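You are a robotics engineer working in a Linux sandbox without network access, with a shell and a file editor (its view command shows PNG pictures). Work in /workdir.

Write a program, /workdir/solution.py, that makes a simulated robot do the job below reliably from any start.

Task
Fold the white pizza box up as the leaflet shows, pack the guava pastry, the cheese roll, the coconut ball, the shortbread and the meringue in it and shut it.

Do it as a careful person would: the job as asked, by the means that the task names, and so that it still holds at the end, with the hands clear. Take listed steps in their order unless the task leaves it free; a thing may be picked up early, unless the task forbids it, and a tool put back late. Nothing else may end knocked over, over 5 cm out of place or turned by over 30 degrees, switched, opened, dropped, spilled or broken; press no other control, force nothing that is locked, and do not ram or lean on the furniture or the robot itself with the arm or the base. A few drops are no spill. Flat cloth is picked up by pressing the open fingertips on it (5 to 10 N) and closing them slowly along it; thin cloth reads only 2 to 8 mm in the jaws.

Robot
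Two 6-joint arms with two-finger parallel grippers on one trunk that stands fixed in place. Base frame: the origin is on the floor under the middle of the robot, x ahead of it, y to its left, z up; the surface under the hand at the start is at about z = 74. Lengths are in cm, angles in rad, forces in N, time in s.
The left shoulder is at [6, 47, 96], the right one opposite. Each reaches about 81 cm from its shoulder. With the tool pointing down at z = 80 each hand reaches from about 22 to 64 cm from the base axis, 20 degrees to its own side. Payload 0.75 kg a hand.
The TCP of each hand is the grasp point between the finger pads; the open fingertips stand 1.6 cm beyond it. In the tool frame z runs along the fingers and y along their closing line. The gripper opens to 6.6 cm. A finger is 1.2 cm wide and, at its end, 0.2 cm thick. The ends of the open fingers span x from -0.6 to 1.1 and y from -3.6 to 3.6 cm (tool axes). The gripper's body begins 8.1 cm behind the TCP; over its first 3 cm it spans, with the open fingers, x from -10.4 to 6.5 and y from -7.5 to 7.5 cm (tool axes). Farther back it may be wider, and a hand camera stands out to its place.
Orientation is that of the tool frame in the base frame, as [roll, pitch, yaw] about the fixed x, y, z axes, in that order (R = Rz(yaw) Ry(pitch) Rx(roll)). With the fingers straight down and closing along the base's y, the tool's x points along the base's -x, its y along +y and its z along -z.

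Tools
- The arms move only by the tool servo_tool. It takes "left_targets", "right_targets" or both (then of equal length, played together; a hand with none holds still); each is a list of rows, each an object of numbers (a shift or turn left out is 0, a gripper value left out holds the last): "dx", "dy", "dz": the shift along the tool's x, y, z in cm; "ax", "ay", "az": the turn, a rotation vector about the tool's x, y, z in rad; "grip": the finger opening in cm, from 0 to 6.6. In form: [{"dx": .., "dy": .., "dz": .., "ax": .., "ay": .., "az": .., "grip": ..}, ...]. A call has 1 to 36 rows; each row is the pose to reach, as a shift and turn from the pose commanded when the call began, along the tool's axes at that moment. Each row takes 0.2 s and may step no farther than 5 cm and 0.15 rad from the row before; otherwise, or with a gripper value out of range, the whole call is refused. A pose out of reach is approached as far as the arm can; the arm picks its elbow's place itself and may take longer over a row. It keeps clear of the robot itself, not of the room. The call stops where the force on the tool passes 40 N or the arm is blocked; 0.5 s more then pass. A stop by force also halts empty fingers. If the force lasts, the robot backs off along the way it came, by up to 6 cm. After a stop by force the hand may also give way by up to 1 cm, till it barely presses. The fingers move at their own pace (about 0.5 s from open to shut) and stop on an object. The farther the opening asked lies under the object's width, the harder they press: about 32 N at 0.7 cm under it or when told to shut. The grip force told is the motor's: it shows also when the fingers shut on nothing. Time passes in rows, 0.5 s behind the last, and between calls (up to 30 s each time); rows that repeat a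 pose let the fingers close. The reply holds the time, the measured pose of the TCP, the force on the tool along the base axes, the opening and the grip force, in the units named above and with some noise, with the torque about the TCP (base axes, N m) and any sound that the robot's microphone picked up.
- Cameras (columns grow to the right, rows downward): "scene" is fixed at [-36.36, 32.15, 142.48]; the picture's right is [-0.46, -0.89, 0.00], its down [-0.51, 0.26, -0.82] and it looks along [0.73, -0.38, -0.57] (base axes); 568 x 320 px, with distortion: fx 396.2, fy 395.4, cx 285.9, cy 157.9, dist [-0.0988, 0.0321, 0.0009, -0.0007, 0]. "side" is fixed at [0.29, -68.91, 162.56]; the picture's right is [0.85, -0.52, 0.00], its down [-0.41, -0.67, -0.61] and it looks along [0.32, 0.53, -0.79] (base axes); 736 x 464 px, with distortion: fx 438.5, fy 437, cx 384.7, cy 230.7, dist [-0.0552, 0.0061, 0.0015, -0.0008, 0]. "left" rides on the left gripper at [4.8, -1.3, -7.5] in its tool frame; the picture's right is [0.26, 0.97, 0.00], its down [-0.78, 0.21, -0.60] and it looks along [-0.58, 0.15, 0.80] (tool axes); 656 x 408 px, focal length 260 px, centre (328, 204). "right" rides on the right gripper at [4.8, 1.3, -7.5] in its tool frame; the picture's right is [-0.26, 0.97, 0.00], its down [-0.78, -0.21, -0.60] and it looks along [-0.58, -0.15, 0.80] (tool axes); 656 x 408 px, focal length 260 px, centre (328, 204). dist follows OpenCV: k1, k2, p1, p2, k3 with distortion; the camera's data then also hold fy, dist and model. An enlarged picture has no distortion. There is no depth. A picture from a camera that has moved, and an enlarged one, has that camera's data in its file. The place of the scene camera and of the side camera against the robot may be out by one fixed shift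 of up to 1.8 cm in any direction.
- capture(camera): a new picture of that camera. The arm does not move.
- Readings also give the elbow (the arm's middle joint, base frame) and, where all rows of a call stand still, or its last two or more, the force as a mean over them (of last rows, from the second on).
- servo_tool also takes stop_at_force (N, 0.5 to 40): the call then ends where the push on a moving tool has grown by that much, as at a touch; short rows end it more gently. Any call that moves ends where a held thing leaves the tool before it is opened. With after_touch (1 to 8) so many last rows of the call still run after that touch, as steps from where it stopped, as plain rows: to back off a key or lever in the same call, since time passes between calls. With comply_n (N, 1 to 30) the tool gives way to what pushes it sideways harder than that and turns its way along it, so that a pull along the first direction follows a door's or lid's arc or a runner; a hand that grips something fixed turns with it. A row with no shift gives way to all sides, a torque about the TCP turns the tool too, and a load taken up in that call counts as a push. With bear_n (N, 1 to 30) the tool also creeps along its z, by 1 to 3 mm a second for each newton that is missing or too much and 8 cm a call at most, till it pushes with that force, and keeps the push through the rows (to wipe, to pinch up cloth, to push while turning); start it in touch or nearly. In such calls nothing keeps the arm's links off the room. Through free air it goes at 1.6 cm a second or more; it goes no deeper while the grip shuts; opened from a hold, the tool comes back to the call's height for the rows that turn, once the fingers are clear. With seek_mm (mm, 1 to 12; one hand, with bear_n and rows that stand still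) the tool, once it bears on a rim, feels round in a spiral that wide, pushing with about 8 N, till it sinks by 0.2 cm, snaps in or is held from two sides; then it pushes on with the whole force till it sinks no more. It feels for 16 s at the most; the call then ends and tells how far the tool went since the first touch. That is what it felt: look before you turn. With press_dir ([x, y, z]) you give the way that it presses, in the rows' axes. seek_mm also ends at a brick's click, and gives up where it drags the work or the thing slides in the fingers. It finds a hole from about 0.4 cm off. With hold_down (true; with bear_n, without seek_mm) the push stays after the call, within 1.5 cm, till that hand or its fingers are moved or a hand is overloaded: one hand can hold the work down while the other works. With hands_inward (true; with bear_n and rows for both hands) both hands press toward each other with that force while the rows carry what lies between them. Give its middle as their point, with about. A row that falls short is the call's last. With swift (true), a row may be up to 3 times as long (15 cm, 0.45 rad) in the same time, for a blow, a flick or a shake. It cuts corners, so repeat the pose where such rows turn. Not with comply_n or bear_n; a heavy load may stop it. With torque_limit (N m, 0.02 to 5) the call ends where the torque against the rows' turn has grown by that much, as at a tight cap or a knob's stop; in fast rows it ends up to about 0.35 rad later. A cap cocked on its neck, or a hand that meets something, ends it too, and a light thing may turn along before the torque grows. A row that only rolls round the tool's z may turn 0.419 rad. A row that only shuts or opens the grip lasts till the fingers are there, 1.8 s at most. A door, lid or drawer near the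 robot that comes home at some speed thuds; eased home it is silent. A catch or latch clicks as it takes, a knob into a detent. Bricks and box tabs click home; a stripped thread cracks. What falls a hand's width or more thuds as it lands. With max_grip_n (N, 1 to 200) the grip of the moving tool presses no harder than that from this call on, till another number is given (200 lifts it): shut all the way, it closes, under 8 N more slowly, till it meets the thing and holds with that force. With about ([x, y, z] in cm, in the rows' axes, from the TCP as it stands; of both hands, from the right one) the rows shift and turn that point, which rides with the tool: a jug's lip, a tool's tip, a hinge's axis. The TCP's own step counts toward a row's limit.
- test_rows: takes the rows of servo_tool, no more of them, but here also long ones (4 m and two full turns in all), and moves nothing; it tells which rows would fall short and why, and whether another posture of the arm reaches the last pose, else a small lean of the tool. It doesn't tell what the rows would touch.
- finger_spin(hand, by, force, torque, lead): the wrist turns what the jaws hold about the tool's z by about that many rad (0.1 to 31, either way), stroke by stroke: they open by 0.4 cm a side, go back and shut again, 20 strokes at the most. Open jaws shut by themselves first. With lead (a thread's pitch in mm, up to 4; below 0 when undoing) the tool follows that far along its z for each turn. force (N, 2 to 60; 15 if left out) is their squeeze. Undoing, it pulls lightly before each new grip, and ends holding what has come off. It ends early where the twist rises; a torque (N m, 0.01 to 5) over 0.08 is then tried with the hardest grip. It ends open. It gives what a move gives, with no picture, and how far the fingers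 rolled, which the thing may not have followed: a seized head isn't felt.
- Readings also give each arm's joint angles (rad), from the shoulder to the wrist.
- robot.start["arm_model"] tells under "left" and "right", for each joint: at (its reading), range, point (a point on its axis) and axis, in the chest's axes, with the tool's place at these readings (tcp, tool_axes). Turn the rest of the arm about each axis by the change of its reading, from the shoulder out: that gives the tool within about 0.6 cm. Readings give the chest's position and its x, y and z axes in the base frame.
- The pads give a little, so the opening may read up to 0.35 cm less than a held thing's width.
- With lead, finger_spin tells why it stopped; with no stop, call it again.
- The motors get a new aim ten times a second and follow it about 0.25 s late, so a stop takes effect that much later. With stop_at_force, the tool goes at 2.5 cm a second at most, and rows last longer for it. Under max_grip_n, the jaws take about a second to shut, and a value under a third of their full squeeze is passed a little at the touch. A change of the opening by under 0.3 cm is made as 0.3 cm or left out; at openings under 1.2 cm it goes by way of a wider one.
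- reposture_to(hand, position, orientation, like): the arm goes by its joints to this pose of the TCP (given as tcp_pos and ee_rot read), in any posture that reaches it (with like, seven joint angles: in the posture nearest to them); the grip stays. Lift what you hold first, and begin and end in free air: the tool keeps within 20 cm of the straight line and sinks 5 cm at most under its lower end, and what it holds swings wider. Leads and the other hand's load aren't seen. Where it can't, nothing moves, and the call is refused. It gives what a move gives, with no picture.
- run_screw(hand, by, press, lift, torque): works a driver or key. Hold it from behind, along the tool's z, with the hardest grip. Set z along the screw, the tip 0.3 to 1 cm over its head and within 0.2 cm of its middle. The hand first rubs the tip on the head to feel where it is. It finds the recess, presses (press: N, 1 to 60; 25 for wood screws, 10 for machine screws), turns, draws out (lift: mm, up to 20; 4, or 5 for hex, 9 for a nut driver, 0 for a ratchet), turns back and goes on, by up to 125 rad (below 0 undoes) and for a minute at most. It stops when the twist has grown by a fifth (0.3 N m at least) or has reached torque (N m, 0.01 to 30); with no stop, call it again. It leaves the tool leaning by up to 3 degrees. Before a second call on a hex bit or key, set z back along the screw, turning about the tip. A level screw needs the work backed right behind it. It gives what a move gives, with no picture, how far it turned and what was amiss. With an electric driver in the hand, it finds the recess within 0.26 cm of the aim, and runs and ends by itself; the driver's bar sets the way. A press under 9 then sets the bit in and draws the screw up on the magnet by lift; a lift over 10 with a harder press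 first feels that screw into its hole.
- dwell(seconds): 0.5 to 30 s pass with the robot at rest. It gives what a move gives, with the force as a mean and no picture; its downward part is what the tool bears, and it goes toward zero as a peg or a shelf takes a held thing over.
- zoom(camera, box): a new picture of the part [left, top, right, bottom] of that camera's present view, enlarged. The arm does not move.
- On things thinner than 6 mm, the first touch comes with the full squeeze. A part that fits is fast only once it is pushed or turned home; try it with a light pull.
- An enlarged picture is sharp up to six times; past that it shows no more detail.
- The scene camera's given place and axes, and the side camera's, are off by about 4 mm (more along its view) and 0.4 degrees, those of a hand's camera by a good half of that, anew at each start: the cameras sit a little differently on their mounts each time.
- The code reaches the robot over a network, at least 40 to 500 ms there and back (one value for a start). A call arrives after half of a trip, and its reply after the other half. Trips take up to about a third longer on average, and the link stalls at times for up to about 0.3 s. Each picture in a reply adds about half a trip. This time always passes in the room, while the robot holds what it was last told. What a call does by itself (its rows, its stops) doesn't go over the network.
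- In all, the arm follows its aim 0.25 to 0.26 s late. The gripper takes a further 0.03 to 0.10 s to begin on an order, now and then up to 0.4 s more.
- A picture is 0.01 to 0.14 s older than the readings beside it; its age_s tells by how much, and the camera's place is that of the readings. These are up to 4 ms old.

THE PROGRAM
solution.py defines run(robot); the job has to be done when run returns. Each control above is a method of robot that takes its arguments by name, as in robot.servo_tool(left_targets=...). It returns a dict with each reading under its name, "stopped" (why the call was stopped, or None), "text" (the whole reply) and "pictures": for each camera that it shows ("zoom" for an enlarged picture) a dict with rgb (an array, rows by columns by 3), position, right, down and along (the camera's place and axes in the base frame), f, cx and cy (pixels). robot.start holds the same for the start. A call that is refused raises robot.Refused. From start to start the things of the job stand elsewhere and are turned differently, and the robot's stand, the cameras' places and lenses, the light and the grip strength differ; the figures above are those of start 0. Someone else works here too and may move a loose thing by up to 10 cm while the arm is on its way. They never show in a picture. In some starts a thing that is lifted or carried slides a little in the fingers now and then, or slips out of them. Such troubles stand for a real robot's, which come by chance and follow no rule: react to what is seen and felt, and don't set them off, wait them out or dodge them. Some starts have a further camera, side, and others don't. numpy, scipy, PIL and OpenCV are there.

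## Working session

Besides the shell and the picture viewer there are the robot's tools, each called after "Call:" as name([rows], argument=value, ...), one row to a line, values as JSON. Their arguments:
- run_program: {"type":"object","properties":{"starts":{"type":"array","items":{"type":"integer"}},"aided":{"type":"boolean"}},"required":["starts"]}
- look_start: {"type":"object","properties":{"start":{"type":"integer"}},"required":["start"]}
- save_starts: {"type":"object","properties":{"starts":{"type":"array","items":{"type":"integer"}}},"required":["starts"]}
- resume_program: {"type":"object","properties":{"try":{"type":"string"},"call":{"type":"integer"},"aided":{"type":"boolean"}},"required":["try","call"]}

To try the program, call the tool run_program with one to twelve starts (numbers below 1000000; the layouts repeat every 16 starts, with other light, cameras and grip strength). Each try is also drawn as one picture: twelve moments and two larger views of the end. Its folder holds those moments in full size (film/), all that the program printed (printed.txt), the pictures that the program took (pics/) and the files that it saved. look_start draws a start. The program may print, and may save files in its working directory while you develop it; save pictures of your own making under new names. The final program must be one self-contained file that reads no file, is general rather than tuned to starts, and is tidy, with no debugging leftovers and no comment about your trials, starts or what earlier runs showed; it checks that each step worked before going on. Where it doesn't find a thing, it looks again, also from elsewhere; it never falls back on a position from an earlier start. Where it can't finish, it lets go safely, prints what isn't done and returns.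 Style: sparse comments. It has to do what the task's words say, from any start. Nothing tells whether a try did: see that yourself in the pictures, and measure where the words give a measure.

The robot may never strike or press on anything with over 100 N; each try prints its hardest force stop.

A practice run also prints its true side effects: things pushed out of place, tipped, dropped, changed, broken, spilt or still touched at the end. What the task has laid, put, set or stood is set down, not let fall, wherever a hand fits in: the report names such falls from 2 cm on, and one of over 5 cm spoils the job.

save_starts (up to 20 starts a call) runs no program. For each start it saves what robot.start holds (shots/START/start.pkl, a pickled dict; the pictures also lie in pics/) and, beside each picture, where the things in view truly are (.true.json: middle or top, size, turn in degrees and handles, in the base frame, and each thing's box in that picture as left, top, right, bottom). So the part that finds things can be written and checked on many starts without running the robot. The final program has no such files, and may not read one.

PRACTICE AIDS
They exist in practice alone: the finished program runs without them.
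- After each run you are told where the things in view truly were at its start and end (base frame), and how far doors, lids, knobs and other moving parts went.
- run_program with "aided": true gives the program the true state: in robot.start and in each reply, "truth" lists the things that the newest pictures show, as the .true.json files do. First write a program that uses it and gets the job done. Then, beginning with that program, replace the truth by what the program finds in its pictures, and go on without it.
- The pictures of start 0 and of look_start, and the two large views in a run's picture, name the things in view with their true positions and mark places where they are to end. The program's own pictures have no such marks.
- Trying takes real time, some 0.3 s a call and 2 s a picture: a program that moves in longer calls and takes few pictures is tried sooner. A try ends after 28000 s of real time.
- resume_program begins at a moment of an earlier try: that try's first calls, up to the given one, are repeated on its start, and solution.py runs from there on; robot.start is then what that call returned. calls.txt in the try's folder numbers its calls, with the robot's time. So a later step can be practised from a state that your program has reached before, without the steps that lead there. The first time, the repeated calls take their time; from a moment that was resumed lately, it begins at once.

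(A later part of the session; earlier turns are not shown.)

```bash
cd /workdir; cat dev/hands.py
```

```text
from scene import *

WIDE = 6.6
PLATFORM = (18.6, 92.5)
BODY = np.array([(x, y, z) for x, y in ((-4.0, 7.5), (-4.0, -7.5), (3.0, 7.5), (3.0, -7.5), (6.0, 2.5), (6.0, -2.5))
                 for z in (-9.7, -12.7)] + [(x, y, -20.0) for x in (-3.5, 3.5) for y in (-3.5, 3.5)]
                + [(-10.7, y, z) for y in (-2.4, 2.4) for z in (-11.5, -16.0)])


def shell(*spans):
    P = np.stack(np.meshgrid(*(np.linspace(a, b, int((b - a) / 1.2) + 2) for a, b in spans)), -1).reshape(-1, 3)
    return P[((P == P.min(0)) | (P == P.max(0))).any(1)]


HULL = np.vstack([shell((-4.3, 2.7), (-7.5, 7.5), (-12.7, -9.7)), shell((3.4, 6.2), (-2.7, 2.7), (-11.5, -8.7)),
                  shell((-10.7, -4.3), (-2.4, 2.4), (-16.2, -11.4)), shell((-3.8, 3.8), (-3.5, 3.5), (-25, -12.7))])
FINGER = np.array([(x * (0.5 - 0.28 * z), y * (0.2 - 0.44 * z) - (1 - y) * 0.094 * z, z) for z in np.arange(-9, 0.1, 1.0)
                   for x in (-1, -0.5, 0, 0.5, 1) for y in (0, 0.5, 1)]).clip([-2.6, 0, -10], [2.1, 3, 0])


def fingers(opening, beyond=0.0):
    P = FINGER[FINGER[:, 2] <= -beyond] + [0, opening / 2, 0]
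    return np.vstack([P, P * [1, -1, 1]])


def leeway(folds, T, opening, beyond=3.0):
    """Room between the box or the table and a hand posed in the box's frame; the fingers' ends don't count."""
    P = apply(T, np.vstack([HULL, fingers(opening, beyond)]))
    room = [P[:len(HULL), 2].min() - 2.5]
    for name, F in list(panel_frames(folds).items())[1:]:
        n, d = PRISMS[name]
        room.append((apply(inv(F), P) @ n.T - d).max(1).min() - 0.4)
    return min(room)


class Unfinished(Exception):
    pass


def upright(yaw=0.0, lean=0.0, toward=90.0):
    """Hand pointing down, turned by yaw; its top leans toward a compass direction (degrees)."""
    way = np.array([np.cos(np.radians(toward)), np.sin(np.radians(toward)), 0])
    return rv(np.cross(UP, way) * np.radians(lean)) @ rv(UP * np.radians(yaw)) @ DOWN


PARK = {'right': frame(upright(0), (30, -48, 102)), 'left': frame(upright(-50), (31, 27, 100))}


def raised(T, by):
    return frame(p=by * UP) @ T


def box_at(place):
    return frame(rv(UP * place[2]), [*place[:2], TABLE])


def off_platform(T):
    P = apply(T, BODY)
    return bool(((P[:, 0] > PLATFORM[0]) | (P[:, 2] > PLATFORM[1])).all())


class Hands(Rig):
    """Moving about over the table and keeping track of the box."""

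    def __init__(self, robot):
        super().__init__(robot)
        self.shots = []
        self.mounted = set()
        self.fixed = set()

    def note(self, tag, side='right'):
        pass

    def reaches(self, side, T):
        return off_platform(T) and self.arms[side].posture(T) is not None

    def hop(self, side, T, opening=None, height=8.0):
        """Go to a pose by way of a height that clears the box's walls."""
        arm = self.arms[side]
        now = arm.pose(arm.aim)
        far = np.linalg.norm(gap(now, T) * [1, 1, 0, 4, 4, 4]) > 1.5
        before = [raised(now, TABLE + height - now[2, 3])] * bool(far and now[2, 3] < TABLE + height - 1.2)
        after = [raised(T, TABLE + height - T[2, 3])] * bool(far and T[2, 3] < TABLE + height - 1.2)
        before, after = ([P for P in (raised(V, -by) for V in via for by in (0, 1.5, 3, 6, 12)) if arm.posture(P) is not None][:1]
                         for via in (before, after))
        for _ in range(3):
            if self.travel(side, before + after + [T], opening):
                return
            self.move(side, [(raised(arm.pose(arm.aim), 4), None)])
            before = []
        raise Unfinished(f'the {side} hand is blocked')

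    def park(self, side):
        self.hop(side, PARK[side], WIDE, 20)

    def use(self, side):
        """Get the other hand out of the way."""
        other = 'left' if side == 'right' else 'right'
        if np.linalg.norm(self.arms[other].pose()[:3, 3] - PARK[other][:3, 3]) > 5:
            self.park(other)

    def shot(self, side):
        view = self.picture(side)
        if side not in self.mounted and self.arms[side].opening > 6 and self.fit_mount(side, view):
            self.mounted.add(side)
        return view

    def best_fit(self, side, view, guesses, reaches=(24, 16, 10, 6, 4, 3)):
        """Fit from each of several guesses of the state and keep the one that matches best."""
        def best_of(guesses, reaches):
            return max(filter(None, (self.fit(side, view, x, reaches) for x in guesses)), key=lambda f: f['score'], default=None)

        best = best_of(guesses, reaches)
        missing = best['missing'][:2] if best and best['count'] > 30 and best['share'] > 0.4 else []
        for name in dict.fromkeys(n for m in missing for n in (m, PANELS[m][0]) if n not in {'base', *self.fixed}):
            if not best['missing']:
                break
            i, P = FOLD.start + FOLDS.index(name), self.P.copy()
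            self.P[i, i] += 36
            rival = best_of([np.r_[best['x'][:i], a, best['x'][i + 1:]] for a in range(-5, 105, 12)], (12, 7, 4, 3))
            if rival and rival['count'] > best['count'] + 5 and rival['score'] > best['score'] + 12:
                best = rival
            else:
                self.P = P
        self.seen = (view, best)
        if best and best['count'] > 30 and best['share'] > 0.72 and best['surprise'] < 30:
            self.store(best['x'], best['P'])
            return True
        return False

    def fix(self, folds):
        for name, angle in folds.items():
            self.expect(name, angle, 0.5)
        self.fixed |= set(folds)

    def variants(self, part, values):
        out = [self.x.copy() for _ in values]
        for x, value in zip(out, values):
            x[part] = value
        return out

    def search(self, side, view, turn=45, moved=True):
        """Find the box anywhere in a picture."""
        x, P = self.x.copy(), self.P.copy()
        place, _ = locate(self, side, view, np.radians(np.arange(-turn, turn + 1, 3)))
        steps = [(0, 0, 0), (2, 0, 0.08), (-2, 0, -0.08), (0, 3, -0.08), (0, -3, 0.08), (2, -3, -0.12), (-2, 3, 0.12)]
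        if moved:
            self.x[BOX] = place
            self.P[BOX, :] = self.P[:, BOX] = 0
            self.loosen(3, 0.1)
        if self.best_fit(side, view, self.variants(BOX, place + steps), (40, 24, 16, 10, 6, 4, 3)) \
                and self.seen[1]['count'] > 80:
            return True
        self.store(x, P)
        return False

    def overview(self, side='right'):
        """Look for the box from high up, from several places if need be."""
        if self.arms['left'].pose()[1, 3] < 12 and self.arms['left'].opening > 6:
            self.park('left')
        for x, y, yaw in ((30, -28, 0), (36, -18, 0), (32, -42, 0), (38, -30, 90), (26, -15, 0)):
            self.hop('right', frame(upright(yaw), (x, y, TABLE + 29)), WIDE, 29)
            if self.search('right', self.shot('right')):
                return
        raise Unfinished('the box is not to be seen')

    def glance(self, side='right', guesses=({},), drift=1.0):
        """Update the box's place from the hand's camera; guesses are rival sets of changed folds."""
        view = self.shot(side)
        self.loosen(drift, 0.03 * drift)
        self.P[FOLD, FOLD] += np.diag([2.0 * (abs(a) > 2 and n not in self.fixed) for n, a in self.folds.items()])
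        for name in guesses[0]:
            self.expect(name, guesses[0][name], 6)
        states = self.variants(FOLD, [list({**self.folds, **guess}.values()) for guess in guesses])
        if self.best_fit(side, view, states):
            return True
        shifts = [apply(self.box(), step)[:2] for step in ((2, 0, 0), (-2, 0, 0), (0, 2, 0), (0, -2, 0))]
        if self.best_fit(side, view, [np.r_[x[:BOX.start], shift, x[BOX.stop - 1:]] for x in states for shift in shifts]):
            return True
        return self.search(side, view, 21)

    def see(self, *args, **more):
        if self.glance(*args, **more):
            return True
        self.overview()
        return False

    def stand_over(self, side, pose_of, opening=WIDE, height=8.0):
        """Go to a pose given in terms of the box, until a look confirms its place."""
        for attempt in range(5):
            T = pose_of()
            self.hop(side, T, opening, height)
            close = self.see(side)
            if np.linalg.norm(gap(T, pose_of())[:3]) < 1.5 and (close or attempt):
                return None if close else self.hop(side, pose_of(), opening, height)
        raise Unfinished('the box does not stay in its place')

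    def survey(self):
        """Find the box, learn the right arm's errors on it and map the free part of the table."""
        self.x[BOX] = 38, -25, 0
        self.overview()
        middle = np.array([np.clip(self.x[BOX][0], 36, 41), np.clip(self.x[BOX][1], -32, -22), TABLE])
        for offset, yaw, lean, toward in (((0, -8, 22), 0, 15, 180), ((2, -14, 17), 90, 0, 0), ((-6, 2, 11), 90, 25, -20),
                                          ((4, 14, 16), -90, 15, 150), ((-2, 6, 10), 0, 0, 0)):
            self.hop('right', frame(upright(yaw, lean, toward), middle + offset), WIDE)
            if self.see(drift=0.02):
                self.shots.append((self.seen[0], self.arms['right'].q.copy()))
            self.note('survey')
        self.map_table()

    def map_table(self):
        arm = self.arms['right']
        mount = nudge(MOUNT['right'], arm.cal[6:12])
        free = np.zeros(GRID.shape[:2], np.uint8)
        for view, q in self.shots:
            free |= on_table(view, arm.tool(q) @ mount, [surfaces(view)[1] & ~finger_mask(view, mount, WIDE).astype(bool)])[0]
        self.shots = []
        rows = free[:, (GRID[0, :, 1] > -70) & (GRID[0, :, 1] < 0)].sum(1) > 12
        self.table_edge = GRID[rows.argmax(), 0, 0]
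        free[GRID[..., 0] < self.table_edge + 2] = 1
        for poly in self.outline(self.x[BOX]):
            cv2.fillPoly(free, [np.round((poly - GRID[0, 0])[:, ::-1] / CELL).astype(np.int32)], 1)
        free = cv2.morphologyEx(free, cv2.MORPH_CLOSE, np.ones((3, 3), np.uint8))
        count, label, stats, _ = cv2.connectedComponentsWithStats(1 - free)
        blocked = (stats[:, cv2.CC_STAT_AREA] * CELL ** 2 > 120)[label] & (label > 0)
        self.room = cv2.distanceTransform((~blocked).astype(np.uint8), cv2.DIST_L2, 5) * CELL

    def outline(self, place):
        F, B = panel_frames(self.folds), box_at(place)
        return [apply(B @ F[n], np.c_[v[3], np.zeros(len(v[3]))])[:, :2] for n, v in PANELS.items()]

    def clearance(self, places):
        """Free table round the parts of the box that lie low, at each of these places."""
        P = place_samples(panel_frames(self.folds), S_PANEL, S_POINT)
        P = P[P[:, 2] < 1.5][::3]
        c, s = np.cos(places[:, 2:]), np.sin(places[:, 2:])
        i = (places[:, :1] + c * P[:, 0] - s * P[:, 1] - GRID[0, 0, 0]) / CELL
        j = (places[:, 1:2] + s * P[:, 0] + c * P[:, 1] - GRID[0, 0, 1]) / CELL
        return self.room[np.clip(i.round().astype(int), 0, len(GRID) - 1),
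                         np.clip(j.round().astype(int), 0, GRID.shape[1] - 1)].min(1)

    def let_go(self, side='right', opening=WIDE, by=6.5):
        arm = self.arms[side]
        T = arm.pose(arm.aim)
        self.move(side, [(T, opening), (raised(T, 0.5), opening), (raised(T, by), opening)])
        self.learn(side)

    def make_room(self, want, suits, margin=2.5):
        """Unless the hands reach all that they need to, bring the box to the nearest free place where they do."""
        def fits(place):
            return suits(box_at(place))

        for _ in range(4):
            if fits(self.x[BOX]):
                return True
            turns = np.radians([-8, -4, 0, 4, 8]) if max(self.folds['side+'], self.folds['side-']) > 55 else self.x[BOX][2:]
            steps = np.stack(np.meshgrid(np.arange(-7, 7.1, 0.5), np.arange(-12, 12.1, 1.5), turns), -1).reshape(-1, 3)
            places = steps + [*want, 0]
            room = self.clearance(places)
            cost = np.linalg.norm(steps * [1, 0.4, 12], axis=1) + 2.5 * np.maximum(0, margin - room)
            order = [i for i in cost.argsort() if room[i] > 0.4 and places[i, 0] > self.table_edge + 7][:400]
            place = next((p for p in places[order] if fits(p) and fits(p - [0.5, 0, 0]) and fits(p + [0.5, -0.7, 0])), None)
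            if place is None:
                return False
            self.shift_box(place)
        return fits(self.x[BOX])

    def shift_box(self, place):
        """Carry the box by a raised side, or drag it under the fingertips while it is flat."""
        holds = [frame(upright(90), (s * (11.15 + 1.2 * np.cos(np.radians(self.folds[n]))), y, 2.3))
                 for s, n in ((1, 'side+'), (-1, 'side-')) for y in (-3, 4) if self.folds[n] > 55]
        hold = next((H for H in holds if self.reaches('right', self.box() @ H) and self.reaches('right', box_at(place) @ H)), None)
        if hold is None:
            place = np.r_[place[:2], self.x[BOX][2]]
            H = frame(upright(0), (3, 0, THICK))
            self.stand_over('right', lambda: raised(self.box() @ H, 7))
            A, B = self.box() @ H, box_at(place) @ H
            way = (B - A)[:3, 3] / (np.linalg.norm((B - A)[:3, 3]) + 1e-6)
            down = np.r_[-12 * UP, 0, 0, 0]
            pull = down + np.r_[5 * way, 0, 0, 0]
            self.move('right', [(raised(A, 0.5), WIDE), (A, WIDE, down), (A, WIDE, pull), (B, WIDE, pull), (B, WIDE, down)], 1.5)
            self.let_go()
        else:
            self.stand_over('right', lambda: raised(self.box() @ hold, 5.5))
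            A, B = self.box() @ hold, box_at(place) @ hold
            self.move('right', [(A, 3.5), (A, 2), (A, 1), (A, 0), (A, 0), (raised(A, 0.15), 0)], 2, max_grip_n=200)
            self.move('right', [(raised(B, 0.15), 0)], 1.5, 0.06)
            self.move('right', [(B, 1), (B, 2.5), (B, 4), (raised(B, 5.5), WIDE)])
            self.learn('right')
        self.x[BOX] = place
        self.note('shifted')
        self.see(drift=1.3)
```

```bash
cd /workdir; cat dev/fold.py dev/roll.py
```

```text
from hands import *

# name: (middle of the stroke on the crease, way out, panels that rise together)
FLAPS = {'side+': ((11.15, 0), (1, 0), ['side+']), 'side-': ((-11.15, 0), (-1, 0), ['side-']),
         'wing+': ((10.65, -25), (1, 0), ['wing+']), 'wing-': ((-10.65, -25), (-1, 0), ['wing-']),
         'flap': ((0, -32.78), (0, -1), ['flap']), 'top': ((0, 14.45), (0, 1), ['top', 'inner']),
         'front': ((0, 9.65), (0, 1), ['front', 'top', 'inner'])}
LENGTH = {'side': 4.8, 'wing': 4.05, 'flap': 4.12, 'front': 4.8, 'top': 0.69, 'inner': 4.58}
BENCH = (41.0, -29.0)
FLARE = 0.094
ELASTIC, SET = 16.5, 0.6


def turn2(degrees):
    c, s = np.cos(np.radians(degrees)), np.sin(np.radians(degrees))
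    return np.array([[c, -s], [s, c]])


def outer_face(chain):
    """Points along the lower face of hinged panels, given as (name, fold) from the first crease on."""
    root, angle, out = np.zeros(2), 0.0, []
    for name, fold in chain:
        angle, length = angle + max(fold, 0), LENGTH[name.strip('+-')]
        out.append(root + np.c_[np.linspace(0, length, 50), np.full(50, -THICK / 2)] @ turn2(angle).T)
        root = root + turn2(angle)[:, 0] * length
    return np.vstack(out)


def span(chain, depth=0.0, tilt=0.0):
    """Opening at which the outer finger meets a flap while the inner tip stands behind its crease."""
    a, b = ((outer_face(chain) + [depth + 0.2, -THICK / 2]) @ turn2(tilt)).T
    return (a - FLARE * b)[b >= min(-0.3, b.max() - 0.01)].max() - 0.2


class Stance:
    """Hand poses astride a crease, with the inner fingertip on the panel behind it."""

    def __init__(self, box, point, way, yaw=None, lean=0.0):
        self.box, self.point, self.way = box, np.array([*point, THICK]), np.array([*way, 0.0])
        self.yaw = (0 if way[1] else np.pi / 2) if yaw is None else yaw
        self.lean = lean

    def __call__(self, depth, tilt, opening, lift=0.0, down=0.0, inward=0.0, share=0.0, grip=None):
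        lean = np.radians(self.lean)
        R = rv(np.cross(self.way, UP) * np.radians(tilt))
        half = R @ self.way * (opening / 2 + 0.2)
        foot = self.point - (depth + 0.2) * self.way + (lift + 0.5 * abs(lean)) * UP
        T = frame(R @ rv(self.way * lean) @ rv(UP * self.yaw) @ DOWN, foot + half)
        force = self.box[:3, :3] @ (-down * UP - inward * self.way)
        return (self.box @ T, opening if grip is None else grip,
                np.r_[force, np.cross(self.box[:3, :3] @ half * (share - 1), force)])

    def depth(self, arm):
        """How far behind the crease the inner fingertip stands."""
        tips = apply(inv(self.box) @ arm.pose(), [[0, s * (arm.opening / 2 + 0.2), 0] for s in (1, -1)])
        return ((self.point - tips) @ self.way).max() - 0.2


class Folder(Hands):
    def chain(self, name, more=0.0):
        return [(n, self.folds[n] + more * (n == name)) for n in FLAPS[name][2]]

    def angle(self, name):
        return max(0.0, self.folds[name] + self.folds['inner'] * (name == 'top'))

    def stance(self, name, box=None):
        """A stance that the wrist can tilt in; it leans sideways if it must and the flap is already off the table."""
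        arm, flat, best = self.arms['right'], self.angle(name) < 9 and name != 'front', None
        for lean, half_turns in [(k, n) for k in ((0,) if flat else (0, -12, 12, -20, 20)) for n in (0, 1)]:
            S = Stance(self.box() if box is None else box, *FLAPS[name][:2], lean=lean)
            S.yaw -= np.pi * half_turns
            q, S.most = arm.posture(S(2, 0, 4.5)[0]), 0
            for tilt in range(12, 52, 3) if q is not None else ():
                q, miss = arm.solve(S(2, tilt, 4.5)[0], q)
                if miss > 0.1 or not arm.allows(q) or q[4] < 0.22:
                    break
                S.most = tilt
            if S.most >= (15 if flat else 51) and (best is None or S.most > best.most + 3):
                best = S
            if S.most == 51:
                break
        return best

    def step_off(self, S, path, depth):
        """Open and straighten the hand while it still holds the card down, then lift it."""
        arm = self.arms['right']
        for _ in range(2):
            if self.move('right', path + [S(depth, 0, WIDE, lift=0.5), S(depth, 0, WIDE, lift=7 + 3 * (self.folds['top'] > 70))]):
                return self.learn('right')
            path = [(raised(arm.pose(arm.aim), 0.3), WIDE)]
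        self.let_go()

    def pry(self, name, attempt=0, most=44):
        """Pinch a low flap's edge against the card behind its crease, and tilt the hand to raise it.

        Gives the least and the most that it may have been bent to."""
        S, arm, rest = self.stance(name), self.arms['right'], self.angle(name)
        S.point += np.cross(S.way, UP) * (0, 1.5, -1.5)[attempt % 3]
        reach = 5.65 if name == 'front' else span(self.chain(name))
        flat = rest < 4 and name != 'front'
        tilt = -(2.3, 2.8, 2.0, 3.2)[attempt % 4] if flat else -1.2
        squeeze = ((11.5, 10, 12.5)[attempt % 3] if flat else 10 if rest < 9 else 7.5) - 2.5 * (name == 'top' and attempt < 2)
        d = WIDE - 0.45 - reach
        way_in = [S(d - 1.5, tilt, WIDE, lift=k) for k in (9, 1.2)] if name == 'front' else [S(d, tilt, WIDE, lift=6)]
        ok = self.move('right', way_in + [S(d, tilt, WIDE, lift=k) for k in (1.1, 0.15)] + [S(d, tilt, WIDE, down=17, share=0.5)]
                       + [S(d, tilt, reach + d - 0.6, down=17, inward=2, share=0.5)] * 3, 1.5, max_grip_n=squeeze)
        if name == 'front':
            ok = ok and self.move('right', [S(d, tilt, reach + d - 0.6, down=17, inward=2, grip=reach + d - 1.6)] * 3)
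        self.note('close')
        w, d = arm.opening, S.depth(arm)
        tilts = [t for t in (-0.5, 1, 2.5, 4, 6, 8, 10, 12, 14, 16, 18, 21, 24, 27, 30, 33, 36, 39, 42, 44, 48) if t <= min(most, S.most)]
        if ok:
            self.move('right', [S(d, t, w - t * (t + 2 * rest) / 2400, down=23 if flat else 21, inward=8 if flat else 6,
                                  grip=max(0, w - 1 - t / 25)) for t in tilts], 1.0, 0.09)
            self.note('tilt')
        stayed, d = ok and arm.opening > arm.grip + 0.3, S.depth(arm)
        self.step_off(S, [S(d, tilts[-1] * 0.6, min(WIDE, arm.opening + 1), down=12), S(d, 0, WIDE, down=12)] * ok, d)
        return rest + tilts[-1] * stayed, rest + 1.8 * tilts[-1]

    def sweep(self, name, top):
        """Close the outer finger on a raised flap, whose edge slides up it as the flap bends over."""
        S, rest = self.stance(name), self.angle(name)
        d = min(4.2 if top > 140 else 3.6, WIDE - 0.5 - span(self.chain(name)))

        def at(angle, slack=0.0, **push):
            tilt = np.clip(angle - (68 if name == 'top' else 80), 0, 48)
            return S(d, tilt, np.clip(span(self.chain(name, angle - rest), d, tilt) + slack, 0, WIDE), **push)

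        angles = np.linspace(rest, top, int((top - rest) / 7) + 2)
        self.move('right', [S(d, 0, WIDE, lift=k) for k in (6, 1.2, 0.1)] + [S(d, 0, WIDE, down=19, inward=3)]
                  + [at(a, down=21, inward=4) for a in angles] + [at(top, down=23, inward=4)] * 8 * (top > 140), 2, 0.11, max_grip_n=13)
        self.note(f'sweep {d:.1f} {top:.0f}')
        self.step_off(S, [at(a, 0.2, down=15) for a in np.linspace(min(top, 145), 85, 5)[1:]] + [S(d, 0, WIDE, down=12)], d)
        return top - 30, top + 10

    def flatten(self, name):
        """Lay a raised flap right over onto the card behind its crease."""
        S = self.stance(name)
        d = min(4.7, WIDE - 0.4 - span(self.chain(name)))
        arc = [(20, 6.3), (35, 5.5), (45, 4.0), (45, 3.0), (45, 1.9 if name == 'top' else 1.5)]
        ok = self.move('right', [S(d, 0, WIDE, lift=7), S(d, 0, WIDE, lift=1.2), S(d, 0, WIDE, lift=0.1), S(d, 0, WIDE, down=19, inward=3)]
                       + [S(d, *p, down=20, inward=3) for p in arc], 2, 0.11, max_grip_n=15)
        self.note(f'flatten {d:.1f}')
        self.step_off(S, [S(d, *p, down=15) for p in arc[-2::-1]] + [S(d, 0, WIDE, down=12)], d)
        return 125, 165

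    def lookout(self, name):
        """Where the hand stands to look at a flap."""
        depth, lift = (6.5, 10) if name == 'front' else (4.5, 8) if name == 'top' else (2.5, 8)
        return (self.stance(name) or Stance(self.box(), *FLAPS[name][:2]))(depth, 0, WIDE, lift=lift)[0]

    def judge(self, name, low, high):
        """See where a flap has come to rest."""
        angles = np.linspace(low, high + 2, int((high - low) / 9) + 2)
        guesses = [{name: a} for a in angles]
        if name == 'front':
            guesses = [{'front': a, 'top': t, **{e: max(self.folds[e], 56 + a / 3) for e in ('fear+', 'fear-')}}
                       for a in angles for t in (self.folds['top'], self.folds['top'] - 9)]
        if name.startswith('side') and high > 76:
            for ear in ('fear', 'bear'):
                self.expect(ear + name[-1], -5, 4)
        self.hop('right', self.lookout(name), WIDE, 10 if name == 'front' else 7)
        self.see('right', guesses, 1.3)

    def can_crease(self, name, box):
        S = Stance(box, *FLAPS[name][:2])
        first = S(min(3.6, WIDE - 0.5 - span(self.chain(name))), -2, WIDE)[0]
        return all(self.reaches('right', T) for T in (first, raised(first, 7))) and self.stance(name, box) is not None

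    def crease(self, name, enough, top=133):
        """Bend a flap again and again until it stays up at the angle wanted."""
        deep = pries = 0
        for _ in range(24):
            if self.angle(name) >= enough - 5 * deep:
                return
            if not self.make_room(BENCH, lambda box: self.can_crease(name, box)):
                raise Unfinished(f'there is no room to fold the {name}')
            if np.linalg.norm(gap(self.lookout(name), self.arms['right'].pose()) * [1, 1, 0.5, 9, 9, 9]) > 3.5:
                self.stand_over('right', lambda: self.lookout(name), height=10 if self.folds['top'] > 30 else 8)
                continue
            before = self.angle(name)
            if name == 'front':
                peaks = self.pry(name, 0, 48 if before < 15 else 42)
            elif before < 30:
                peaks, pries = self.pry(name, pries), pries + 1
            elif before < 58:
                peaks = self.sweep(name, 133)
            else:
                peaks, deep = self.flatten(name) if name != 'side' + name[-1] else self.sweep(name, top), deep + 1
            self.note('up')
            self.judge(name, *np.maximum(before, SET * (np.array(peaks) - ELASTIC)))
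        raise Unfinished(f'the {name} does not stay up')

    def swing_ear(self, name, pivot, arc, back, rests):
        """With one fingertip planted inside the corner, swing the other round it, taking the ear along."""
        sx, sy = (1 if name[-1] == '+' else -1), (1 if name[0] == 'f' else -1)

        def at(box, swing, opening, **more):
            way = (sx * np.sin(np.radians(swing)), sy * np.cos(np.radians(swing)))
            return Stance(box, (sx * pivot[0], sy * pivot[1]), way, -np.radians(swing) * sx * sy)(0, 5, opening, **more)

        if not self.make_room(BENCH, lambda box: all(self.reaches('right', at(box, *p)[0]) for p in (arc[0], arc[-1]))):
            raise Unfinished(f'there is no room to fold the {name}')
        self.stand_over('right', lambda: at(self.box(), *arc[0], lift=7)[0])
        B, before = self.box(), self.folds[name]
        ok = self.move('right', [at(B, *arc[0], lift=1), at(B, *arc[0], lift=0.1)] + [at(B, *p, down=18) for p in arc[:1] + arc],
                       2, 0.11, max_grip_n=200)
        self.note('ear')
        if ok and self.move('right', [at(B, *p, down=15) for p in back] + [at(B, *back[-1], lift=0.7), at(B, back[-1][0], WIDE, lift=7)], 2.5, 0.125):
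            self.learn('right')
        else:
            self.let_go()
        side = 'side' + name[-1]
        if side not in self.fixed:
            self.expect(side, min(self.folds[side], 69), 5)
        self.see('right', [{name: a} for a in (*rests, before)])

    def tuck_ear(self, name):
        arc = ((40, 6.6), (20, 6.0), (0, 5.2), (-20, 4.2), (-32, 3.2), (-38, 2.3))
        for _ in range(5):
            if self.folds[name] > 55:
                return
            self.swing_ear(name, (9.8, 5.7), arc, (arc[-2], (-10, 5.5)), (64, 52, 40))
        raise Unfinished(f'the {name} does not stay in')
from fold import *

GRASP, PRESS = 4.0, -5.5
ROLLING = (35.0, -21.0)
LATCHED = {'front': 90, 'top': 85, 'inner': 95, 'side+': 89.5, 'side-': 89.5, 'fear+': 89.5, 'fear-': 89.5}


class Roller(Folder):
    def learn_left(self):
        """Look at the box from several sides with the left hand, to learn that arm's errors."""
        self.park('right')
        self.park('left')
        good = 0
        for p, yaw, lean, toward in (((-2, 18, 21), -90, 5, 110), ((-4, 13, 16), -20, 15, 120), ((-4, 8, 14), 60, 32, 120),
                                     ((-5, 13, 12), -90, 25, 115), ((-5, 12, 12), -150, 25, 115), ((-5, 9, 12), -90, 35, 120)):
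            T = self.box() @ frame(upright(yaw, lean, toward), p)
            if self.reaches('left', T):
                self.hop('left', T, WIDE, 14)
                view = self.shot('left')
                good += self.best_fit('left', view, [self.x]) if good else self.search('left', view, 12, False)
                self.note('learn', 'left')
        self.park('left')
        if good < 2:
            raise Unfinished('the left hand does not see the box')

    def poke(self, box, fold, clear=0.0, force=0.0):
        """The left hand's shut tips on the inner wall, with the front wall upright and the rest folded this far."""
        share = self.folds['top'] / max(1.0, self.folds['top'] + self.folds['inner'])
        top = min(fold * share, 95) if share > 0.5 else max(self.folds['top'], fold - 130)
        F = panel_frames({'front': 88, 'top': top, 'inner': fold - top})['inner']
        normal = -F[:3, 2]
        R = upright(-90, np.interp(fold, [60, 135], [42, 28]), np.interp(fold, [60, 135], [115, 128]))
        off = THICK / 2 + abs(normal @ R[:, :2]) @ [0.5, 0.2] + clear
        T = frame(R, apply(F, [PRESS, 18.9, 0]) + off * normal)
        return box @ T, 0.0, np.r_[box[:3, :3] @ (-force * normal), 0, 0, 0]

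    def roll_in(self, up=85.0):
        B, rest = self.box(), self.folds['front']
        S, left = Stance(B, (GRASP, 9.65), (0, 1)), self.arms['left']
        d = min(2.6, WIDE - 0.45 - span(self.chain('front')))
        curl = [(n, self.folds[n]) for n in ('top', 'inner')]

        def hold(depth, tilt, front=up, **more):
            return S(depth, tilt, min(WIDE, span([('front', front)] + curl, depth, tilt) - 0.1), **more)

        self.hop('right', S(d, 0, WIDE, lift=10)[0], WIDE, 10)
        self.move('right', [S(d, 0, WIDE, lift=1.2), S(d, 0, WIDE, lift=0.1), S(d, 0, WIDE, down=19, inward=3)]
                  + [hold(d, np.interp(a, [rest, rest + 15, up], [0, 8, 9]), a, down=20, inward=4)
                     for a in np.linspace(rest, up, 9)], 2, max_grip_n=15)
        self.note('raised')
        self.move('right', [hold(d, t, down=20, inward=4) for t in (10, 20, 30, 40, 47)], 2, 0.09)
        self.note('tilted')
        self.hop('left', self.poke(B, 45, 6)[0], 0, 16)
        self.note('near', 'left')
        self.move('left', [self.poke(B, 45, 1)] + [self.poke(B, f, force=2) for f in (55, 65, 75, 85)], 0.8)
        self.note('poke 85', 'left')
        for attempt in range(4):
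            for low in ((98, 102, 106, 110, 112) if attempt == 0 else (108, 111, 114, 114)):
                self.move('left', [self.poke(B, low, force=4)] * 2 + [self.poke(B, 88 + 0.65 * (low - 98))] * 2, 0.8)
                self.note(f'dither {low}', 'left')
            self.move('left', [self.poke(B, f, force=4) for f in (105, 112, 120, 120)], 0.6)
            self.note('poke 120', 'left')
            if self.error('left')[2] < 0.6:
                break
        self.finish(B, S, d, hold)

    def finish(self, B, S, d, hold):
        left, right = self.arms['left'], self.arms['right']
        self.move('right', [hold(d, 47, lift=0.4)] + [hold(*p, 83, lift=0.5) for p in ((3.7, 42), (4.7, 32), (5.6, 18), (6.0, 6), (6.1, 0))]
                  + [hold(6.1, 0, down=15)], 1.5, 0.09)
        self.note('regrasp')
        self.move('left', [self.poke(B, f, force=5) for f in (130, 138)], 0.6)
        self.note('poke 140', 'left')
        self.move('right', [hold(k, 0, 89, lift=0.35) for k in (6.1, 5.3, 4.5, 3.8, 3.3)], 0.6, max_grip_n=200)
        self.note('closing')
        T = left.pose(left.aim)
        self.move('left', [(T @ frame(p=[0, 0, -by]), 0) for by in (1, 9)])
        self.note('left off', 'left')
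        for k in range(12):
            w = right.opening
            if w < 1.05:
                break
            self.move('right', [S(w - 0.3, (5, 8, 2)[k % 3], w, lift=0.2, grip=max(0, w - 1.0))] * 3, 0.6)
            self.note('squeeze')
        self.move('right', [S(0.75, 5, right.opening, lift=0.3, grip=0)] * 5)
        self.note('squeezed')
        self.move('right', [S(1.0, 3, right.opening + 0.5, lift=0.4)] * 3)
        self.note('eased')
        self.move('right', [S(1.2, 0, 2, lift=0.8), S(2, 0, 3.5, lift=1), S(3.5, 0, WIDE, lift=1), S(3.5, 0, WIDE, lift=10)], 2)
        self.note('free')
        self.park('left')

    def ready_to_roll(self):
        def suits(box):
            S = Stance(box, (GRASP, 9.65), (0, 1))
            return (all(self.reaches('left', self.poke(box, *p)[0]) for p in ((45, 6), (85, -1), (112, -1), (140, -1), (140, 3)))
                    and all(self.reaches('right', S(*p, lift=h)[0]) for *p, h in ((2.6, 0, WIDE, 10), (2.6, 0, WIDE, 0), (2.6, 47, 5, 0))))

        if not self.make_room(ROLLING, suits):
            raise Unfinished('there is no room to roll the front wall in')
        self.learn_left()
        self.stand_over('right', lambda: self.lookout('front'), height=11)
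```

```bash
cd /workdir; cat dev/lid.py dev/tracing.py dev/dbg.py; cat exp/t12.py
```

```text
from roll import *

PINCH = np.array([[-1.0, 0, 0], [0, 0, 1], [0, 1, 0]])
PACKING = (32.0, -8.0)
RIM = (-0.5, 9.1, 5.15)
THUMB = (0.0, -28.4, -0.3)


class Shutter(Roller):
    def press_ear(self, name):
        """Bend a back ear as far as it goes, or the back wall would jam under it."""
        arc = ((35, 6.4), (35, 5.0), (41, 3.7), (55, 3.0), (68, 2.8), (85, 2.9), (92, 3.0))
        self.swing_ear(name, (4.6, 7.0), arc, arc[-2:1:-1] + tuple((35, w) for w in np.arange(3.9, 5.8, 0.25)), (84, 76, 68))

    def roomy(self, stops, leans, towards, yaws=range(-135, 181, 45)):
        """Turns of a shut hand that clear the box at all these stops, each a point and the folds then; best first."""
        found = []
        for turn in ((y, k, t) for k in leans for t in towards for y in yaws):
            room = 1.5
            for p, folds in stops:
                room = min(room, leeway({**self.folds, **folds}, frame(upright(*turn), p), 0)) if room > 0.1 else 0
            if room > 0.1:
                found.append((0.01 * turn[1] - room, turn))
        return [turn for _, turn in sorted(found)]

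    def aim_left(self, box, stops, turns):
        """The first of these turns in which the left hand reaches all the stops."""
        arm = self.arms['left']
        for turn in turns:
            poses = [box @ frame(upright(*turn), p) for p, _ in stops]
            if all(off_platform(T) and arm.spans(T) for T in poses) and all(arm.posture(T) is not None for T in poses):
                self.choice = turn
                return upright(*turn)
        return None

    def anchorage(self, point, folds, leans=(12, 20, 26, 31, 36, 42, 48)):
        stops = [(np.array(point) + step, folds) for step in ((0, 0, 0.2), (0, 0.5, 6.5 - 0.7 * point[2]), (0, 7, 8 - 0.7 * point[2]))]
        return stops, self.roomy(stops, leans, (90, 105, 120), (-90, 90, 0))

    def anchor(self, stops, turns, force=15.0):
        """Hold the tray down with the left hand's shut fingertips; gives the way out again."""
        B = self.box()
        R = self.aim_left(B, stops, turns)
        if R is None:
            raise Unfinished('the left hand cannot hold the box')
        way = [B @ frame(R, p) for p, _ in stops]
        self.hop('left', way[2], 0, 11)
        self.move('left', [(way[1], 0), (raised(way[0], 1), 0), (way[0], 0), (way[0], 0, np.r_[-force * UP, 0, 0, 0])], 2)
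        self.note(f'anchor {self.choice}', 'left')
        return [(T, 0) for T in way]

    def flap_hold(self, box, back, lid, lean, grip=0.0, out=0.0):
        F = panel_frames({'back': back, 'lid': lid, 'flap': 90 + lean - back - lid})['flap']
        return box @ F @ frame(PINCH, (5, -34.3 - out, 0)), grip

    def lift_path(self, box):
        """(back, lid, lean) up and down again, with as much lean as the wrist allows."""
        for lean in (54, 49, 44):
            up = [(3, 8, 5), (8, 14, 10), (20, 18, 16), (35, 18, 26), (50, 17, 35), (lean + 24, 16, lean)]
            down = [(50, 10, lean), (36, 6, lean), (25, 4, lean)]
            if all(self.reaches('right', self.flap_hold(box, *p)[0]) for p in (up[-1], up[0], down[0], down[-1])):
                return up, down
        return None

    def see_lid(self, guesses):
        back = guesses[0]['back'] < 60
        self.use('right')
        self.hop('right', self.box() @ frame(upright(0), (-2, -6, 27) if back else (-6, 0, 27)), WIDE, 27)
        if not self.see('right', guesses):
            self.see_lid(guesses[:1])

    def raise_lid(self):
        """Hold the tray down and lift the lid by its flap until the back wall stands."""
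        hold = self.anchorage((-5, -1, THICK), {})
        for _ in range(4):
            if not self.make_room(PACKING, lambda box: self.lift_path(box) and self.aim_left(box, *hold) is not None, 2.0):
                raise Unfinished('there is no room to raise the lid')
            rest = self.folds['back'], self.folds['lid'], max(0, self.folds['back'] + self.folds['lid'] - 5)
            self.stand_over('right', lambda: self.flap_hold(self.box(), *rest, out=7)[0])
            B, path = self.box(), self.lift_path(self.box())
            if path is None:
                continue
            up, down = path
            way_out = self.anchor(*hold, 20)
            self.move('right', [self.flap_hold(B, *rest, w, out) for w, out in ((WIDE, 0), (4, 0), (2, 0), (1, 0), (0, 0), (0, 0))], 2, max_grip_n=200)
            self.note('pinched')
            if self.move('right', [self.flap_hold(B, *p) for p in up if sum(p[:2]) > sum(rest[:2])], 1.4, 0.08):
                self.note('lifted')
                self.move('right', [self.flap_hold(B, *p) for p in down], 1.8)
            T = self.arms['right'].pose(self.arms['right'].aim)
            self.move('right', [(T, 2), (T, 4), (T, WIDE), (T @ frame(p=[0, 0, -7]), WIDE)])
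            self.move('left', way_out)
            self.note('raised')
            self.see_lid([{'back': a, 'lid': 4, 'flap': 80} for a in (25, 12, 38, 0)])
            if self.folds['back'] + self.folds['lid'] > 17:
                return
        raise Unfinished('the lid does not stay up')

    def behind_lid(self, box, back, lid, force=0.0):
        """The shut fingertips on the lid's outer face."""
        pitch = np.interp(back + lid, [35, 70, 120, 150], [68, 62, 50, 30])
        F = panel_frames({'back': back, 'lid': lid})['lid']
        return box @ frame(upright(0, pitch, -90), apply(F, THUMB)), 0.0, np.r_[-force * UP, 0, 0, 0]

    def before_flap(self, box, R, lid, flap):
        """The shut fingertips on the flap's outer face near its edge, but above the rim."""
        F = panel_frames({'back': 90, 'lid': lid - 3, 'flap': flap})['flap']
        p = apply(F, [RIM[0], -36.0, -THICK / 2]) + [0, 0.43, -0.25]
        return frame(R, apply(box, [*p[:2], max(p[2], 5.9)])), 0.0

    def bring_lid_down(self):
        """The right hand pushes the lid over while the left holds the tray, then tucks the flap in."""
        B, rest, over = self.box(), np.array([15.0, 1.0]), np.array([88.0, 33.0])
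        way_out = self.anchor(*self.anchorage(RIM, {'back': 88, 'lid': 50}, (30, 36, 42)), 14)
        self.hop('right', frame(p=-8 * B[:3, 1]) @ self.behind_lid(B, *rest)[0], 0, 23)
        self.note('behind')
        self.move('right', [self.behind_lid(B, *(rest + u * (over - rest))) for u in np.linspace(0, 1, 14)], 1.5)
        self.note('over')
        self.move('right', [self.behind_lid(B, 88, lid) for lid in (42, 50, 58, 67)], 0.7)
        self.note('wings')
        tip = way_out[0][0]
        self.move('left', [(tip, 0), (frame(p=B[:3, 1] + UP) @ tip, 0)] + [self.before_flap(B, tip[:3, :3], 67, a) for a in (65, 85, 99)], 0.8)
        self.note('tucked', 'left')
        lids = np.linspace(67, 84, 16)
        self.send({'right': self.plan(self.arms['right'], [self.behind_lid(B, 88, a) for a in lids]),
                   'left': self.plan(self.arms['left'], [self.before_flap(B, tip[:3, :3], a, 99) for a in lids])})
        self.note('lowered')
        self.move('left', [(frame(p=2 * B[:3, 1] + UP) @ tip, 0), way_out[-1]])
        self.move('right', [self.behind_lid(B, 88, 90)] + [self.behind_lid(B, 88, 90, 8)] * 3, 0.5)
        self.note('pressed')
        T = self.behind_lid(B, 88, 90)[0]
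        self.move('right', [(raised(T, by), 0) for by in (0, 1, 2, 3, 5, 7)], 1.0)
        self.move('right', [(frame(p=-8 * B[:3, 1] + 18 * UP) @ T, WIDE)])
        self.note('shut')

    def shut_lid(self):
        for _ in range(4):
            self.bring_lid_down()
            self.see_lid([dict(zip(('back', 'lid', 'flap', 'wing+', 'wing-'), (*a, 87, 87)))
                          for a in ((89, 90, 90), (87, 80, 80), (87, 82, 45), (80, 60, 80), (65, 35, 80), (40, 12, 80))])
            self.note('seen')
            if self.folds['back'] + self.folds['lid'] > 174:
                return
        raise Unfinished('the lid does not stay shut')
from dbg import *
import dbg
def traced(cls):
    class T(cls):
        def note(s,tag,side='right'): dbg._state(s,tag,side); s.keep()
        def note_seen(s,side,seen):
            T={t['name']:t for t in s.reply.get('truth',[])}; b=tbox(s.reply.get('truth',[])); o=s.x[BOX][:2]-b[0][:2] if b else getattr(s,'o',np.zeros(2)); s.o=o
            log(f'   spot {side[0]} #{s.robot.n}',' | '.join(f'{n[:3]}{"*"*(n in s.packed)} ({p[0]:.1f} {p[1]:.1f} {np.degrees(p[2]):.0f}) m{p[3]:.2f}'+(' e(%.1f %.1f)'%tuple(p[:2]-o-T[n]['centre'][:2]) if n in T else '') for n,p in seen.items()))
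        def keep(s):
            if isinstance(s.robot,Counted):
                d={k:v for k,v in s.__dict__.items() if k not in('robot','seen','reply','shots')}
                pickle.dump((s.robot.n,d),open(f'ck_{s.robot.n}.pkl','wb'))
        def best_fit(s,side,view,guesses,*a):
            x0=s.x.copy(); P0=s.P.copy(); ok=super().best_fit(side,view,guesses,*a); f=s.seen[1]; tr=s.reply.get('truth',[]); b=tbox(tr); tf=tfolds(tr)
            if f:
                fo=dict(zip(FOLDS,f['x'][FOLD])); e=f['x'][BOX]-b[0] if b else np.zeros(3)
                log(f'   {"ok" if ok else "NO"} {side[0]} #{s.robot.n} n{f["count"]} s{f["share"]:.2f} u{f["surprise"]:.0f} at({f["x"][BOX][0]:.1f} {f["x"][BOX][1]:.1f} {np.degrees(f["x"][BOX][2]):.1f}) off({e[0]:.1f} {e[1]:.1f} {np.degrees(e[2]):.1f})',' '.join(f'{k}={v:.0f}'+(f'!{tf[k]:.0f}' if k in tf and abs(tf[k]-v)>3 else '') for k,v in fo.items() if abs(v-x0[FOLD][FOLDS.index(k)])>1.5 or P0[FOLD,FOLD][FOLDS.index(k)].max()>9 or abs(tf.get(k,v)-v)>3))
            else: log('   NO fit')
            pickle.dump(dict(side=side,rgb=cv2.imencode('.jpg',view.rgb,[cv2.IMWRITE_JPEG_QUALITY,97])[1],K=view.K,x=x0,P=P0,q=s.arms[side].q,w=s.arms[side].opening,truth=tr,guesses=guesses),open(f'look_{s.robot.n}.pkl','wb'))
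            return ok
    return T
def guard(f):
    import traceback; t=time.time(); log('begin',time.strftime('%T'))
    try: f()
    except Exception: log(traceback.format_exc()[-900:])
    log('end',time.strftime('%T'),round(time.time()-t),'cpu',round(time.process_time()))
from rig import *
import pickle
from PIL import Image
np.set_printoptions(precision=2,suppress=True,linewidth=200)
NAMES={'front wall':'front','wall top':'top','inner wall':'inner','back wall':'back','lid':'lid','lid flap':'flap','left side':'side+','right side':'side-','left front ear':'fear+','right front ear':'fear-','left back ear':'bear+','right back ear':'bear-','left lid wing':'wing+','right lid wing':'wing-'}
def tbox(truth):
    for t in truth:
        if t['name']=='white pizza box': return np.array([*t['centre'][:2],np.radians((t['yaw']%360)-180)]),t['centre'][2],t['tilt']
    return None
def tfolds(truth): return {NAMES[t['name'][16:]]:t['now'] for t in truth if 'now' in t and t['name'][16:] in NAMES}
def draw(view,pose,folds={},k=1):
    im=cv2.resize(view.rgb,None,fx=k,fy=k,interpolation=cv2.INTER_CUBIC)
    idx,loc,uv,n,kind=visible_edges(view,pose,folds)
    for p,c in zip(uv,kind): cv2.circle(im,(int((p[0]+.5)*k*8-4),int((p[1]+.5)*k*8-4)),6,[(255,0,0),(0,0,255),(255,0,255)][c],-1,cv2.LINE_AA,3)
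    return im
LOG=None
def log(*a):
    global LOG
    LOG=LOG or open('log.txt','w')
    print(*a,file=LOG,flush=True)
def state(g,tag='',side='right'):
    tr=g.reply.get('truth',[]); b=tbox(tr); B=g.box(); a=g.arms[side]
    log(f'{tag:10s} t={g.reply["clock"]:.0f} tip',apply(inv(B),a.pose()[:3,3]),'err',B[:3,:3].T@g.error(side)[:3],'F',B[:3,:3].T@a.force,'w',a.opening,g.reply[side+'_grip_force'],
        'box',b and (b[0][:2],round(np.degrees(b[0][2])),b[1],b[2]),{k:v for k,v in tfolds(tr).items() if abs(v)>0.5},[l for l in g.reply['text'].split('\n') if 'sound' in l or 'heard' in l or 'click' in l] or '')
def snap(g,cam,at,half=16,name=None):
    v=View(g.robot.start['pictures'][cam]) if not hasattr(g,'cams') else g.cams[cam]
    p=apply(g.box(),at); u=v.project(v.pose,p); r=v.K[0,0]*half/np.linalg.norm(p-v.pose[:3,3]); ry=r*v.h/v.w
    return g.robot.zoom(camera=cam,box=[int(max(0,u[0]-r)),int(max(0,u[1]-ry)),int(min(v.w,u[0]+r)),int(min(v.h,u[1]+ry))])
def hand(g,p,yaw=0,tilt=(0,0,0)):
    return g.box()@frame(rv(np.radians(tilt))@rv([0,0,np.radians(yaw)])@DOWN,p)
def calibrate(g,truth):
    g.x[BOX]=tbox(truth)[0]
    for k,(p,yaw,tilt) in enumerate((([0,-4,18],0,(0,0,0)),([-2,-12,12],90,(0,0,0)),([-6,0,8],90,(10,25,0)),([4,8,9],-90,(-15,-15,0)),([-4,-4,8],0,(0,0,0)))):
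        g.travel('right',hand(g,p,yaw,tilt),6.6)
        v=g.picture('right')
        if k==0: log('mount',g.fit_mount('right',v),g.x[6:9])
        ok=g.look('right',v); f=g.seen[1]
        log(ok,f['count'],round(f['share'],2),round(f['surprise'],1),'dq',np.degrees(g.x[:6]),g.x[6:9],g.x[14:15],g.x[BOX],'qerr',np.degrees(g.arms['right'].q-g.arms['right'].aim),g.arms['right'].way,g.error('right')[:3])

class Counted:
    def __init__(s,robot,n=0): s._r=robot; s.n=n; s.start=robot.start; s.Refused=robot.Refused
    def __getattr__(s,k):
        f=getattr(s._r,k)
        def call(**kw):
            s.n+=1
            return f(**kw)
        return call
def ckpt(g,name):
    d={k:v for k,v in g.__dict__.items() if k not in('robot','seen')}
    d.setdefault('cams',{c:View(p) for c,p in g.robot.start['pictures'].items() if c in CAM})
    pickle.dump((g.robot.n,d),open(f'ck_{name}.pkl','wb')); log('CKPT',name,'call',g.robot.n)
def restore(robot,run,name,cls=None):
    import glob
    n,d=pickle.load(open(glob.glob(f'/workdir/runs/{run}*/ck_{name}.pkl')[0],'rb'))
    cls=cls or Rig; g=cls.__new__(cls); g.__dict__.update(d); g.robot=Counted(robot,n); g.store(g.x,g.P); return g
def state(g,tag='',side='right'):
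    tr=g.reply.get('truth',[]); b=tbox(tr); B=g.box(); a=g.arms[side]; T=inv(B)@a.pose()
    known={'clock','chest position','chest axes'}
    extra=[l for l in g.reply['text'].split('\n') if not l.startswith(('left_','right_','clock','chest','right joints','left joints'))]
    log(f'{tag:9s} #{getattr(g.robot,"n",0)} tips',apply(T,[0,a.opening/2,0]),apply(T,[0,-a.opening/2,0]),'err',(B[:3,:3].T@g.error(side)[:3]).round(1),'F',(B[:3,:3].T@a.force).round(0),'w',a.opening,g.reply[side+'_grip_force'],
        'box',b and (*b[0][:2].tolist(),round(np.degrees(b[0][2])),b[1],b[2]),{k:round(v,1) for k,v in tfolds(tr).items() if abs(v)>0.25},extra or '')
def state(g,tag='',side='right'):
    tr=g.reply.get('truth',[]); b=tbox(tr); B=g.box(); a=g.arms[side]; T=inv(B)@a.pose()
    extra=[l[:70] for l in g.reply['text'].split('\n') if not l.startswith(('left_','right_','clock','chest','right joints','left joints','stops so far'))]
    log(f'{tag:9s} #{getattr(g.robot,"n",0)} t{g.reply["clock"]:.0f} tips',apply(T,[0.,a.opening/2,0]),apply(T,[0.,-a.opening/2,0]),'err',(B[:3,:3].T@g.error(side)[:3]).round(1),'F',(B[:3,:3].T@a.force).round(0),'w',a.opening,g.reply[side+'_grip_force'],
        'box',b and (*b[0][:2].tolist(),round(np.degrees(b[0][2])),b[1],b[2]),{k:round(v,1) for k,v in tfolds(tr).items() if abs(v)>0.25},extra or '')
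def pinch(g,c,u,a,w,back=0.5,z=0.28,grip=None,yaw=None,roll=0):
    """inner tip 'back' behind crease point c, outward direction u, tilt a"""
    u=np.array([*u,0.]); R=rv(np.cross(u,UP)*np.radians(a))
    p=np.array([*c,z])-back*u+R@u*w/2
    yaw=(0 if abs(u[1])>0.5 else 90) if yaw is None else yaw
    return g.box()@frame(R@rv(u*np.radians(roll))@rv([0,0,np.radians(yaw)])@DOWN,p),w if grip is None else grip
def sync(g):
    b=tbox(g.reply.get('truth',[]))
    if b: g.x[BOX][:2]=b[0][:2]+g.off if hasattr(g,'off') else b[0][:2]
    if b and abs(g.x[BOX][2]-b[0][2])>0.01: g.x[BOX][2]=b[0][2]
def fold(g,n): return tfolds(g.reply.get('truth',[])).get(n,np.nan)
_state=state
def state(g,tag='',side='right'):
    _state(g,tag,side); save(g)
def save(g):
    if not hasattr(g,'cams'): g.cams={c:View(p) for c,p in g.robot.start['pictures'].items() if c in CAM}
    for v in g.cams.values(): v.rgb=None
    d={k:v for k,v in g.__dict__.items() if k not in('robot','seen','trace','reply')}
    pickle.dump((g.robot.n,d),open(f'ck_{g.robot.n}.pkl','wb'))
_restore=restore
def restore(robot,run,name,cls=None):
    g=_restore(robot,run,name,cls); g.reply=robot.start; return g
def corner(L,th):
    t=np.radians(th); return np.array([L*np.cos(t)+0.14*np.sin(t),0.14+L*np.sin(t)-0.14*np.cos(t)])
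def stuck(L,d,th0,phi0,th):
    I=np.array([-d,0.28]); p=np.radians(phi0); s=(corner(L,th0)-I)@[-np.sin(p),np.cos(p)]
    v=corner(L,th)-I; phi=np.arctan2(v[1],v[0])-np.arcsin(s/np.linalg.norm(v))
    return np.degrees(phi),np.sqrt(v@v-s*s)-0.094*max(s,0)
SPOT={'side+':((11.15,0),(1,0),4.8),'side-':((-11.15,0),(-1,0),4.8),'wing+':((10.65,-25),(1,0),4.05),'wing-':((-10.65,-25),(-1,0),4.05),'flap':((0,-32.78),(0,-1),4.12),'inner':((0,15.14),(0,1),4.58)}
def restore(robot,run,name,cls=None):
    g=_restore(robot,run,name,cls); g.reply=robot.start
    for a in g.arms.values():
        if not hasattr(a,'push'): a.push=np.zeros(6); a.led=np.zeros(6)
    return g
DATA=[]
def rec(g,side='right'):
    a=g.arms[side]
    DATA.append((a.aim+a.led+a.bias+a.band*a.way,a.q,a.force,np.array(g.reply[side+'_ft_torque']),a.chain(a.q)[1],a.way.copy(),a.push,g.reply['stopped']))
    pickle.dump(DATA,open('data.pkl','wb'))

def _state(g,tag='',side='right'):
    tr=g.reply.get('truth',[]); b=tbox(tr); B=g.box(); a=g.arms[side]; T=inv(B)@a.pose()
    extra=[l[:110] for l in g.reply['text'].split('\n') if l and not l.startswith(('left_','right_','clock','chest','right joints','left joints','stops so far'))]
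    f=lambda v,n=1:'('+' '.join(f'{x:.{n}f}' for x in v)+')'
    log(f'{tag:9s} #{getattr(g.robot,"n",0)} t{g.reply["clock"]:.0f} {side[0]}',f(apply(T,[0.,a.opening/2,0])),f(apply(T,[0.,-a.opening/2,0])),'e'+f(B[:3,:3].T@g.error(side)[:3]),'F'+f(B[:3,:3].T@a.force,0),f'w{a.opening:.2f}/{g.reply[side+"_grip_force"]:.0f}',
        'box'+f([*b[0][:2],np.degrees(b[0][2]),b[1]-74.1,b[2]]) if b else '',' '.join(f'{k}={v:.0f}' for k,v in tfolds(tr).items() if abs(v)>2),*extra)
import sys; sys.path[:0]=['/workdir/dev']
import dbg,sim,time
from tracing import *
from lid import *
def make(muc=.45,box=(37,-16,0),wing=78,flap=66,bear=63,back=0,lid=0,peaks={},**kw):
    s,g=sim.local(traced(Shutter),muc=muc,box=box,rest={'side+':89,'side-':89,'fear+':90,'fear-':90,'bear+':bear,'bear-':bear,'top':88,'inner':92,'front':90,'wing+':wing,'wing-':wing,'flap':flap,'back':back,'lid':lid},
        peaks={'side+':147,'side-':147,'top':147,'inner':147,'fear+':128,'fear-':128,**peaks},lock=('front','top','inner'),**kw)
    g.shot=lambda side:None; g.search=lambda *a:True; g.best_fit=lambda *a:True
    dbg.tfolds0=dbg.tfolds; dbg.tfolds=lambda t:{k:v for k,v in dbg.tfolds0(t).items() if k not in('front','top','inner','fear+','fear-')}
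    return s,g
if __name__=='__main__':
    s,g=make(**eval(f'dict({sys.argv[1]})'))
    g.park('left'); exec(sys.argv[2]); print(s.touch,s.d.time)
```

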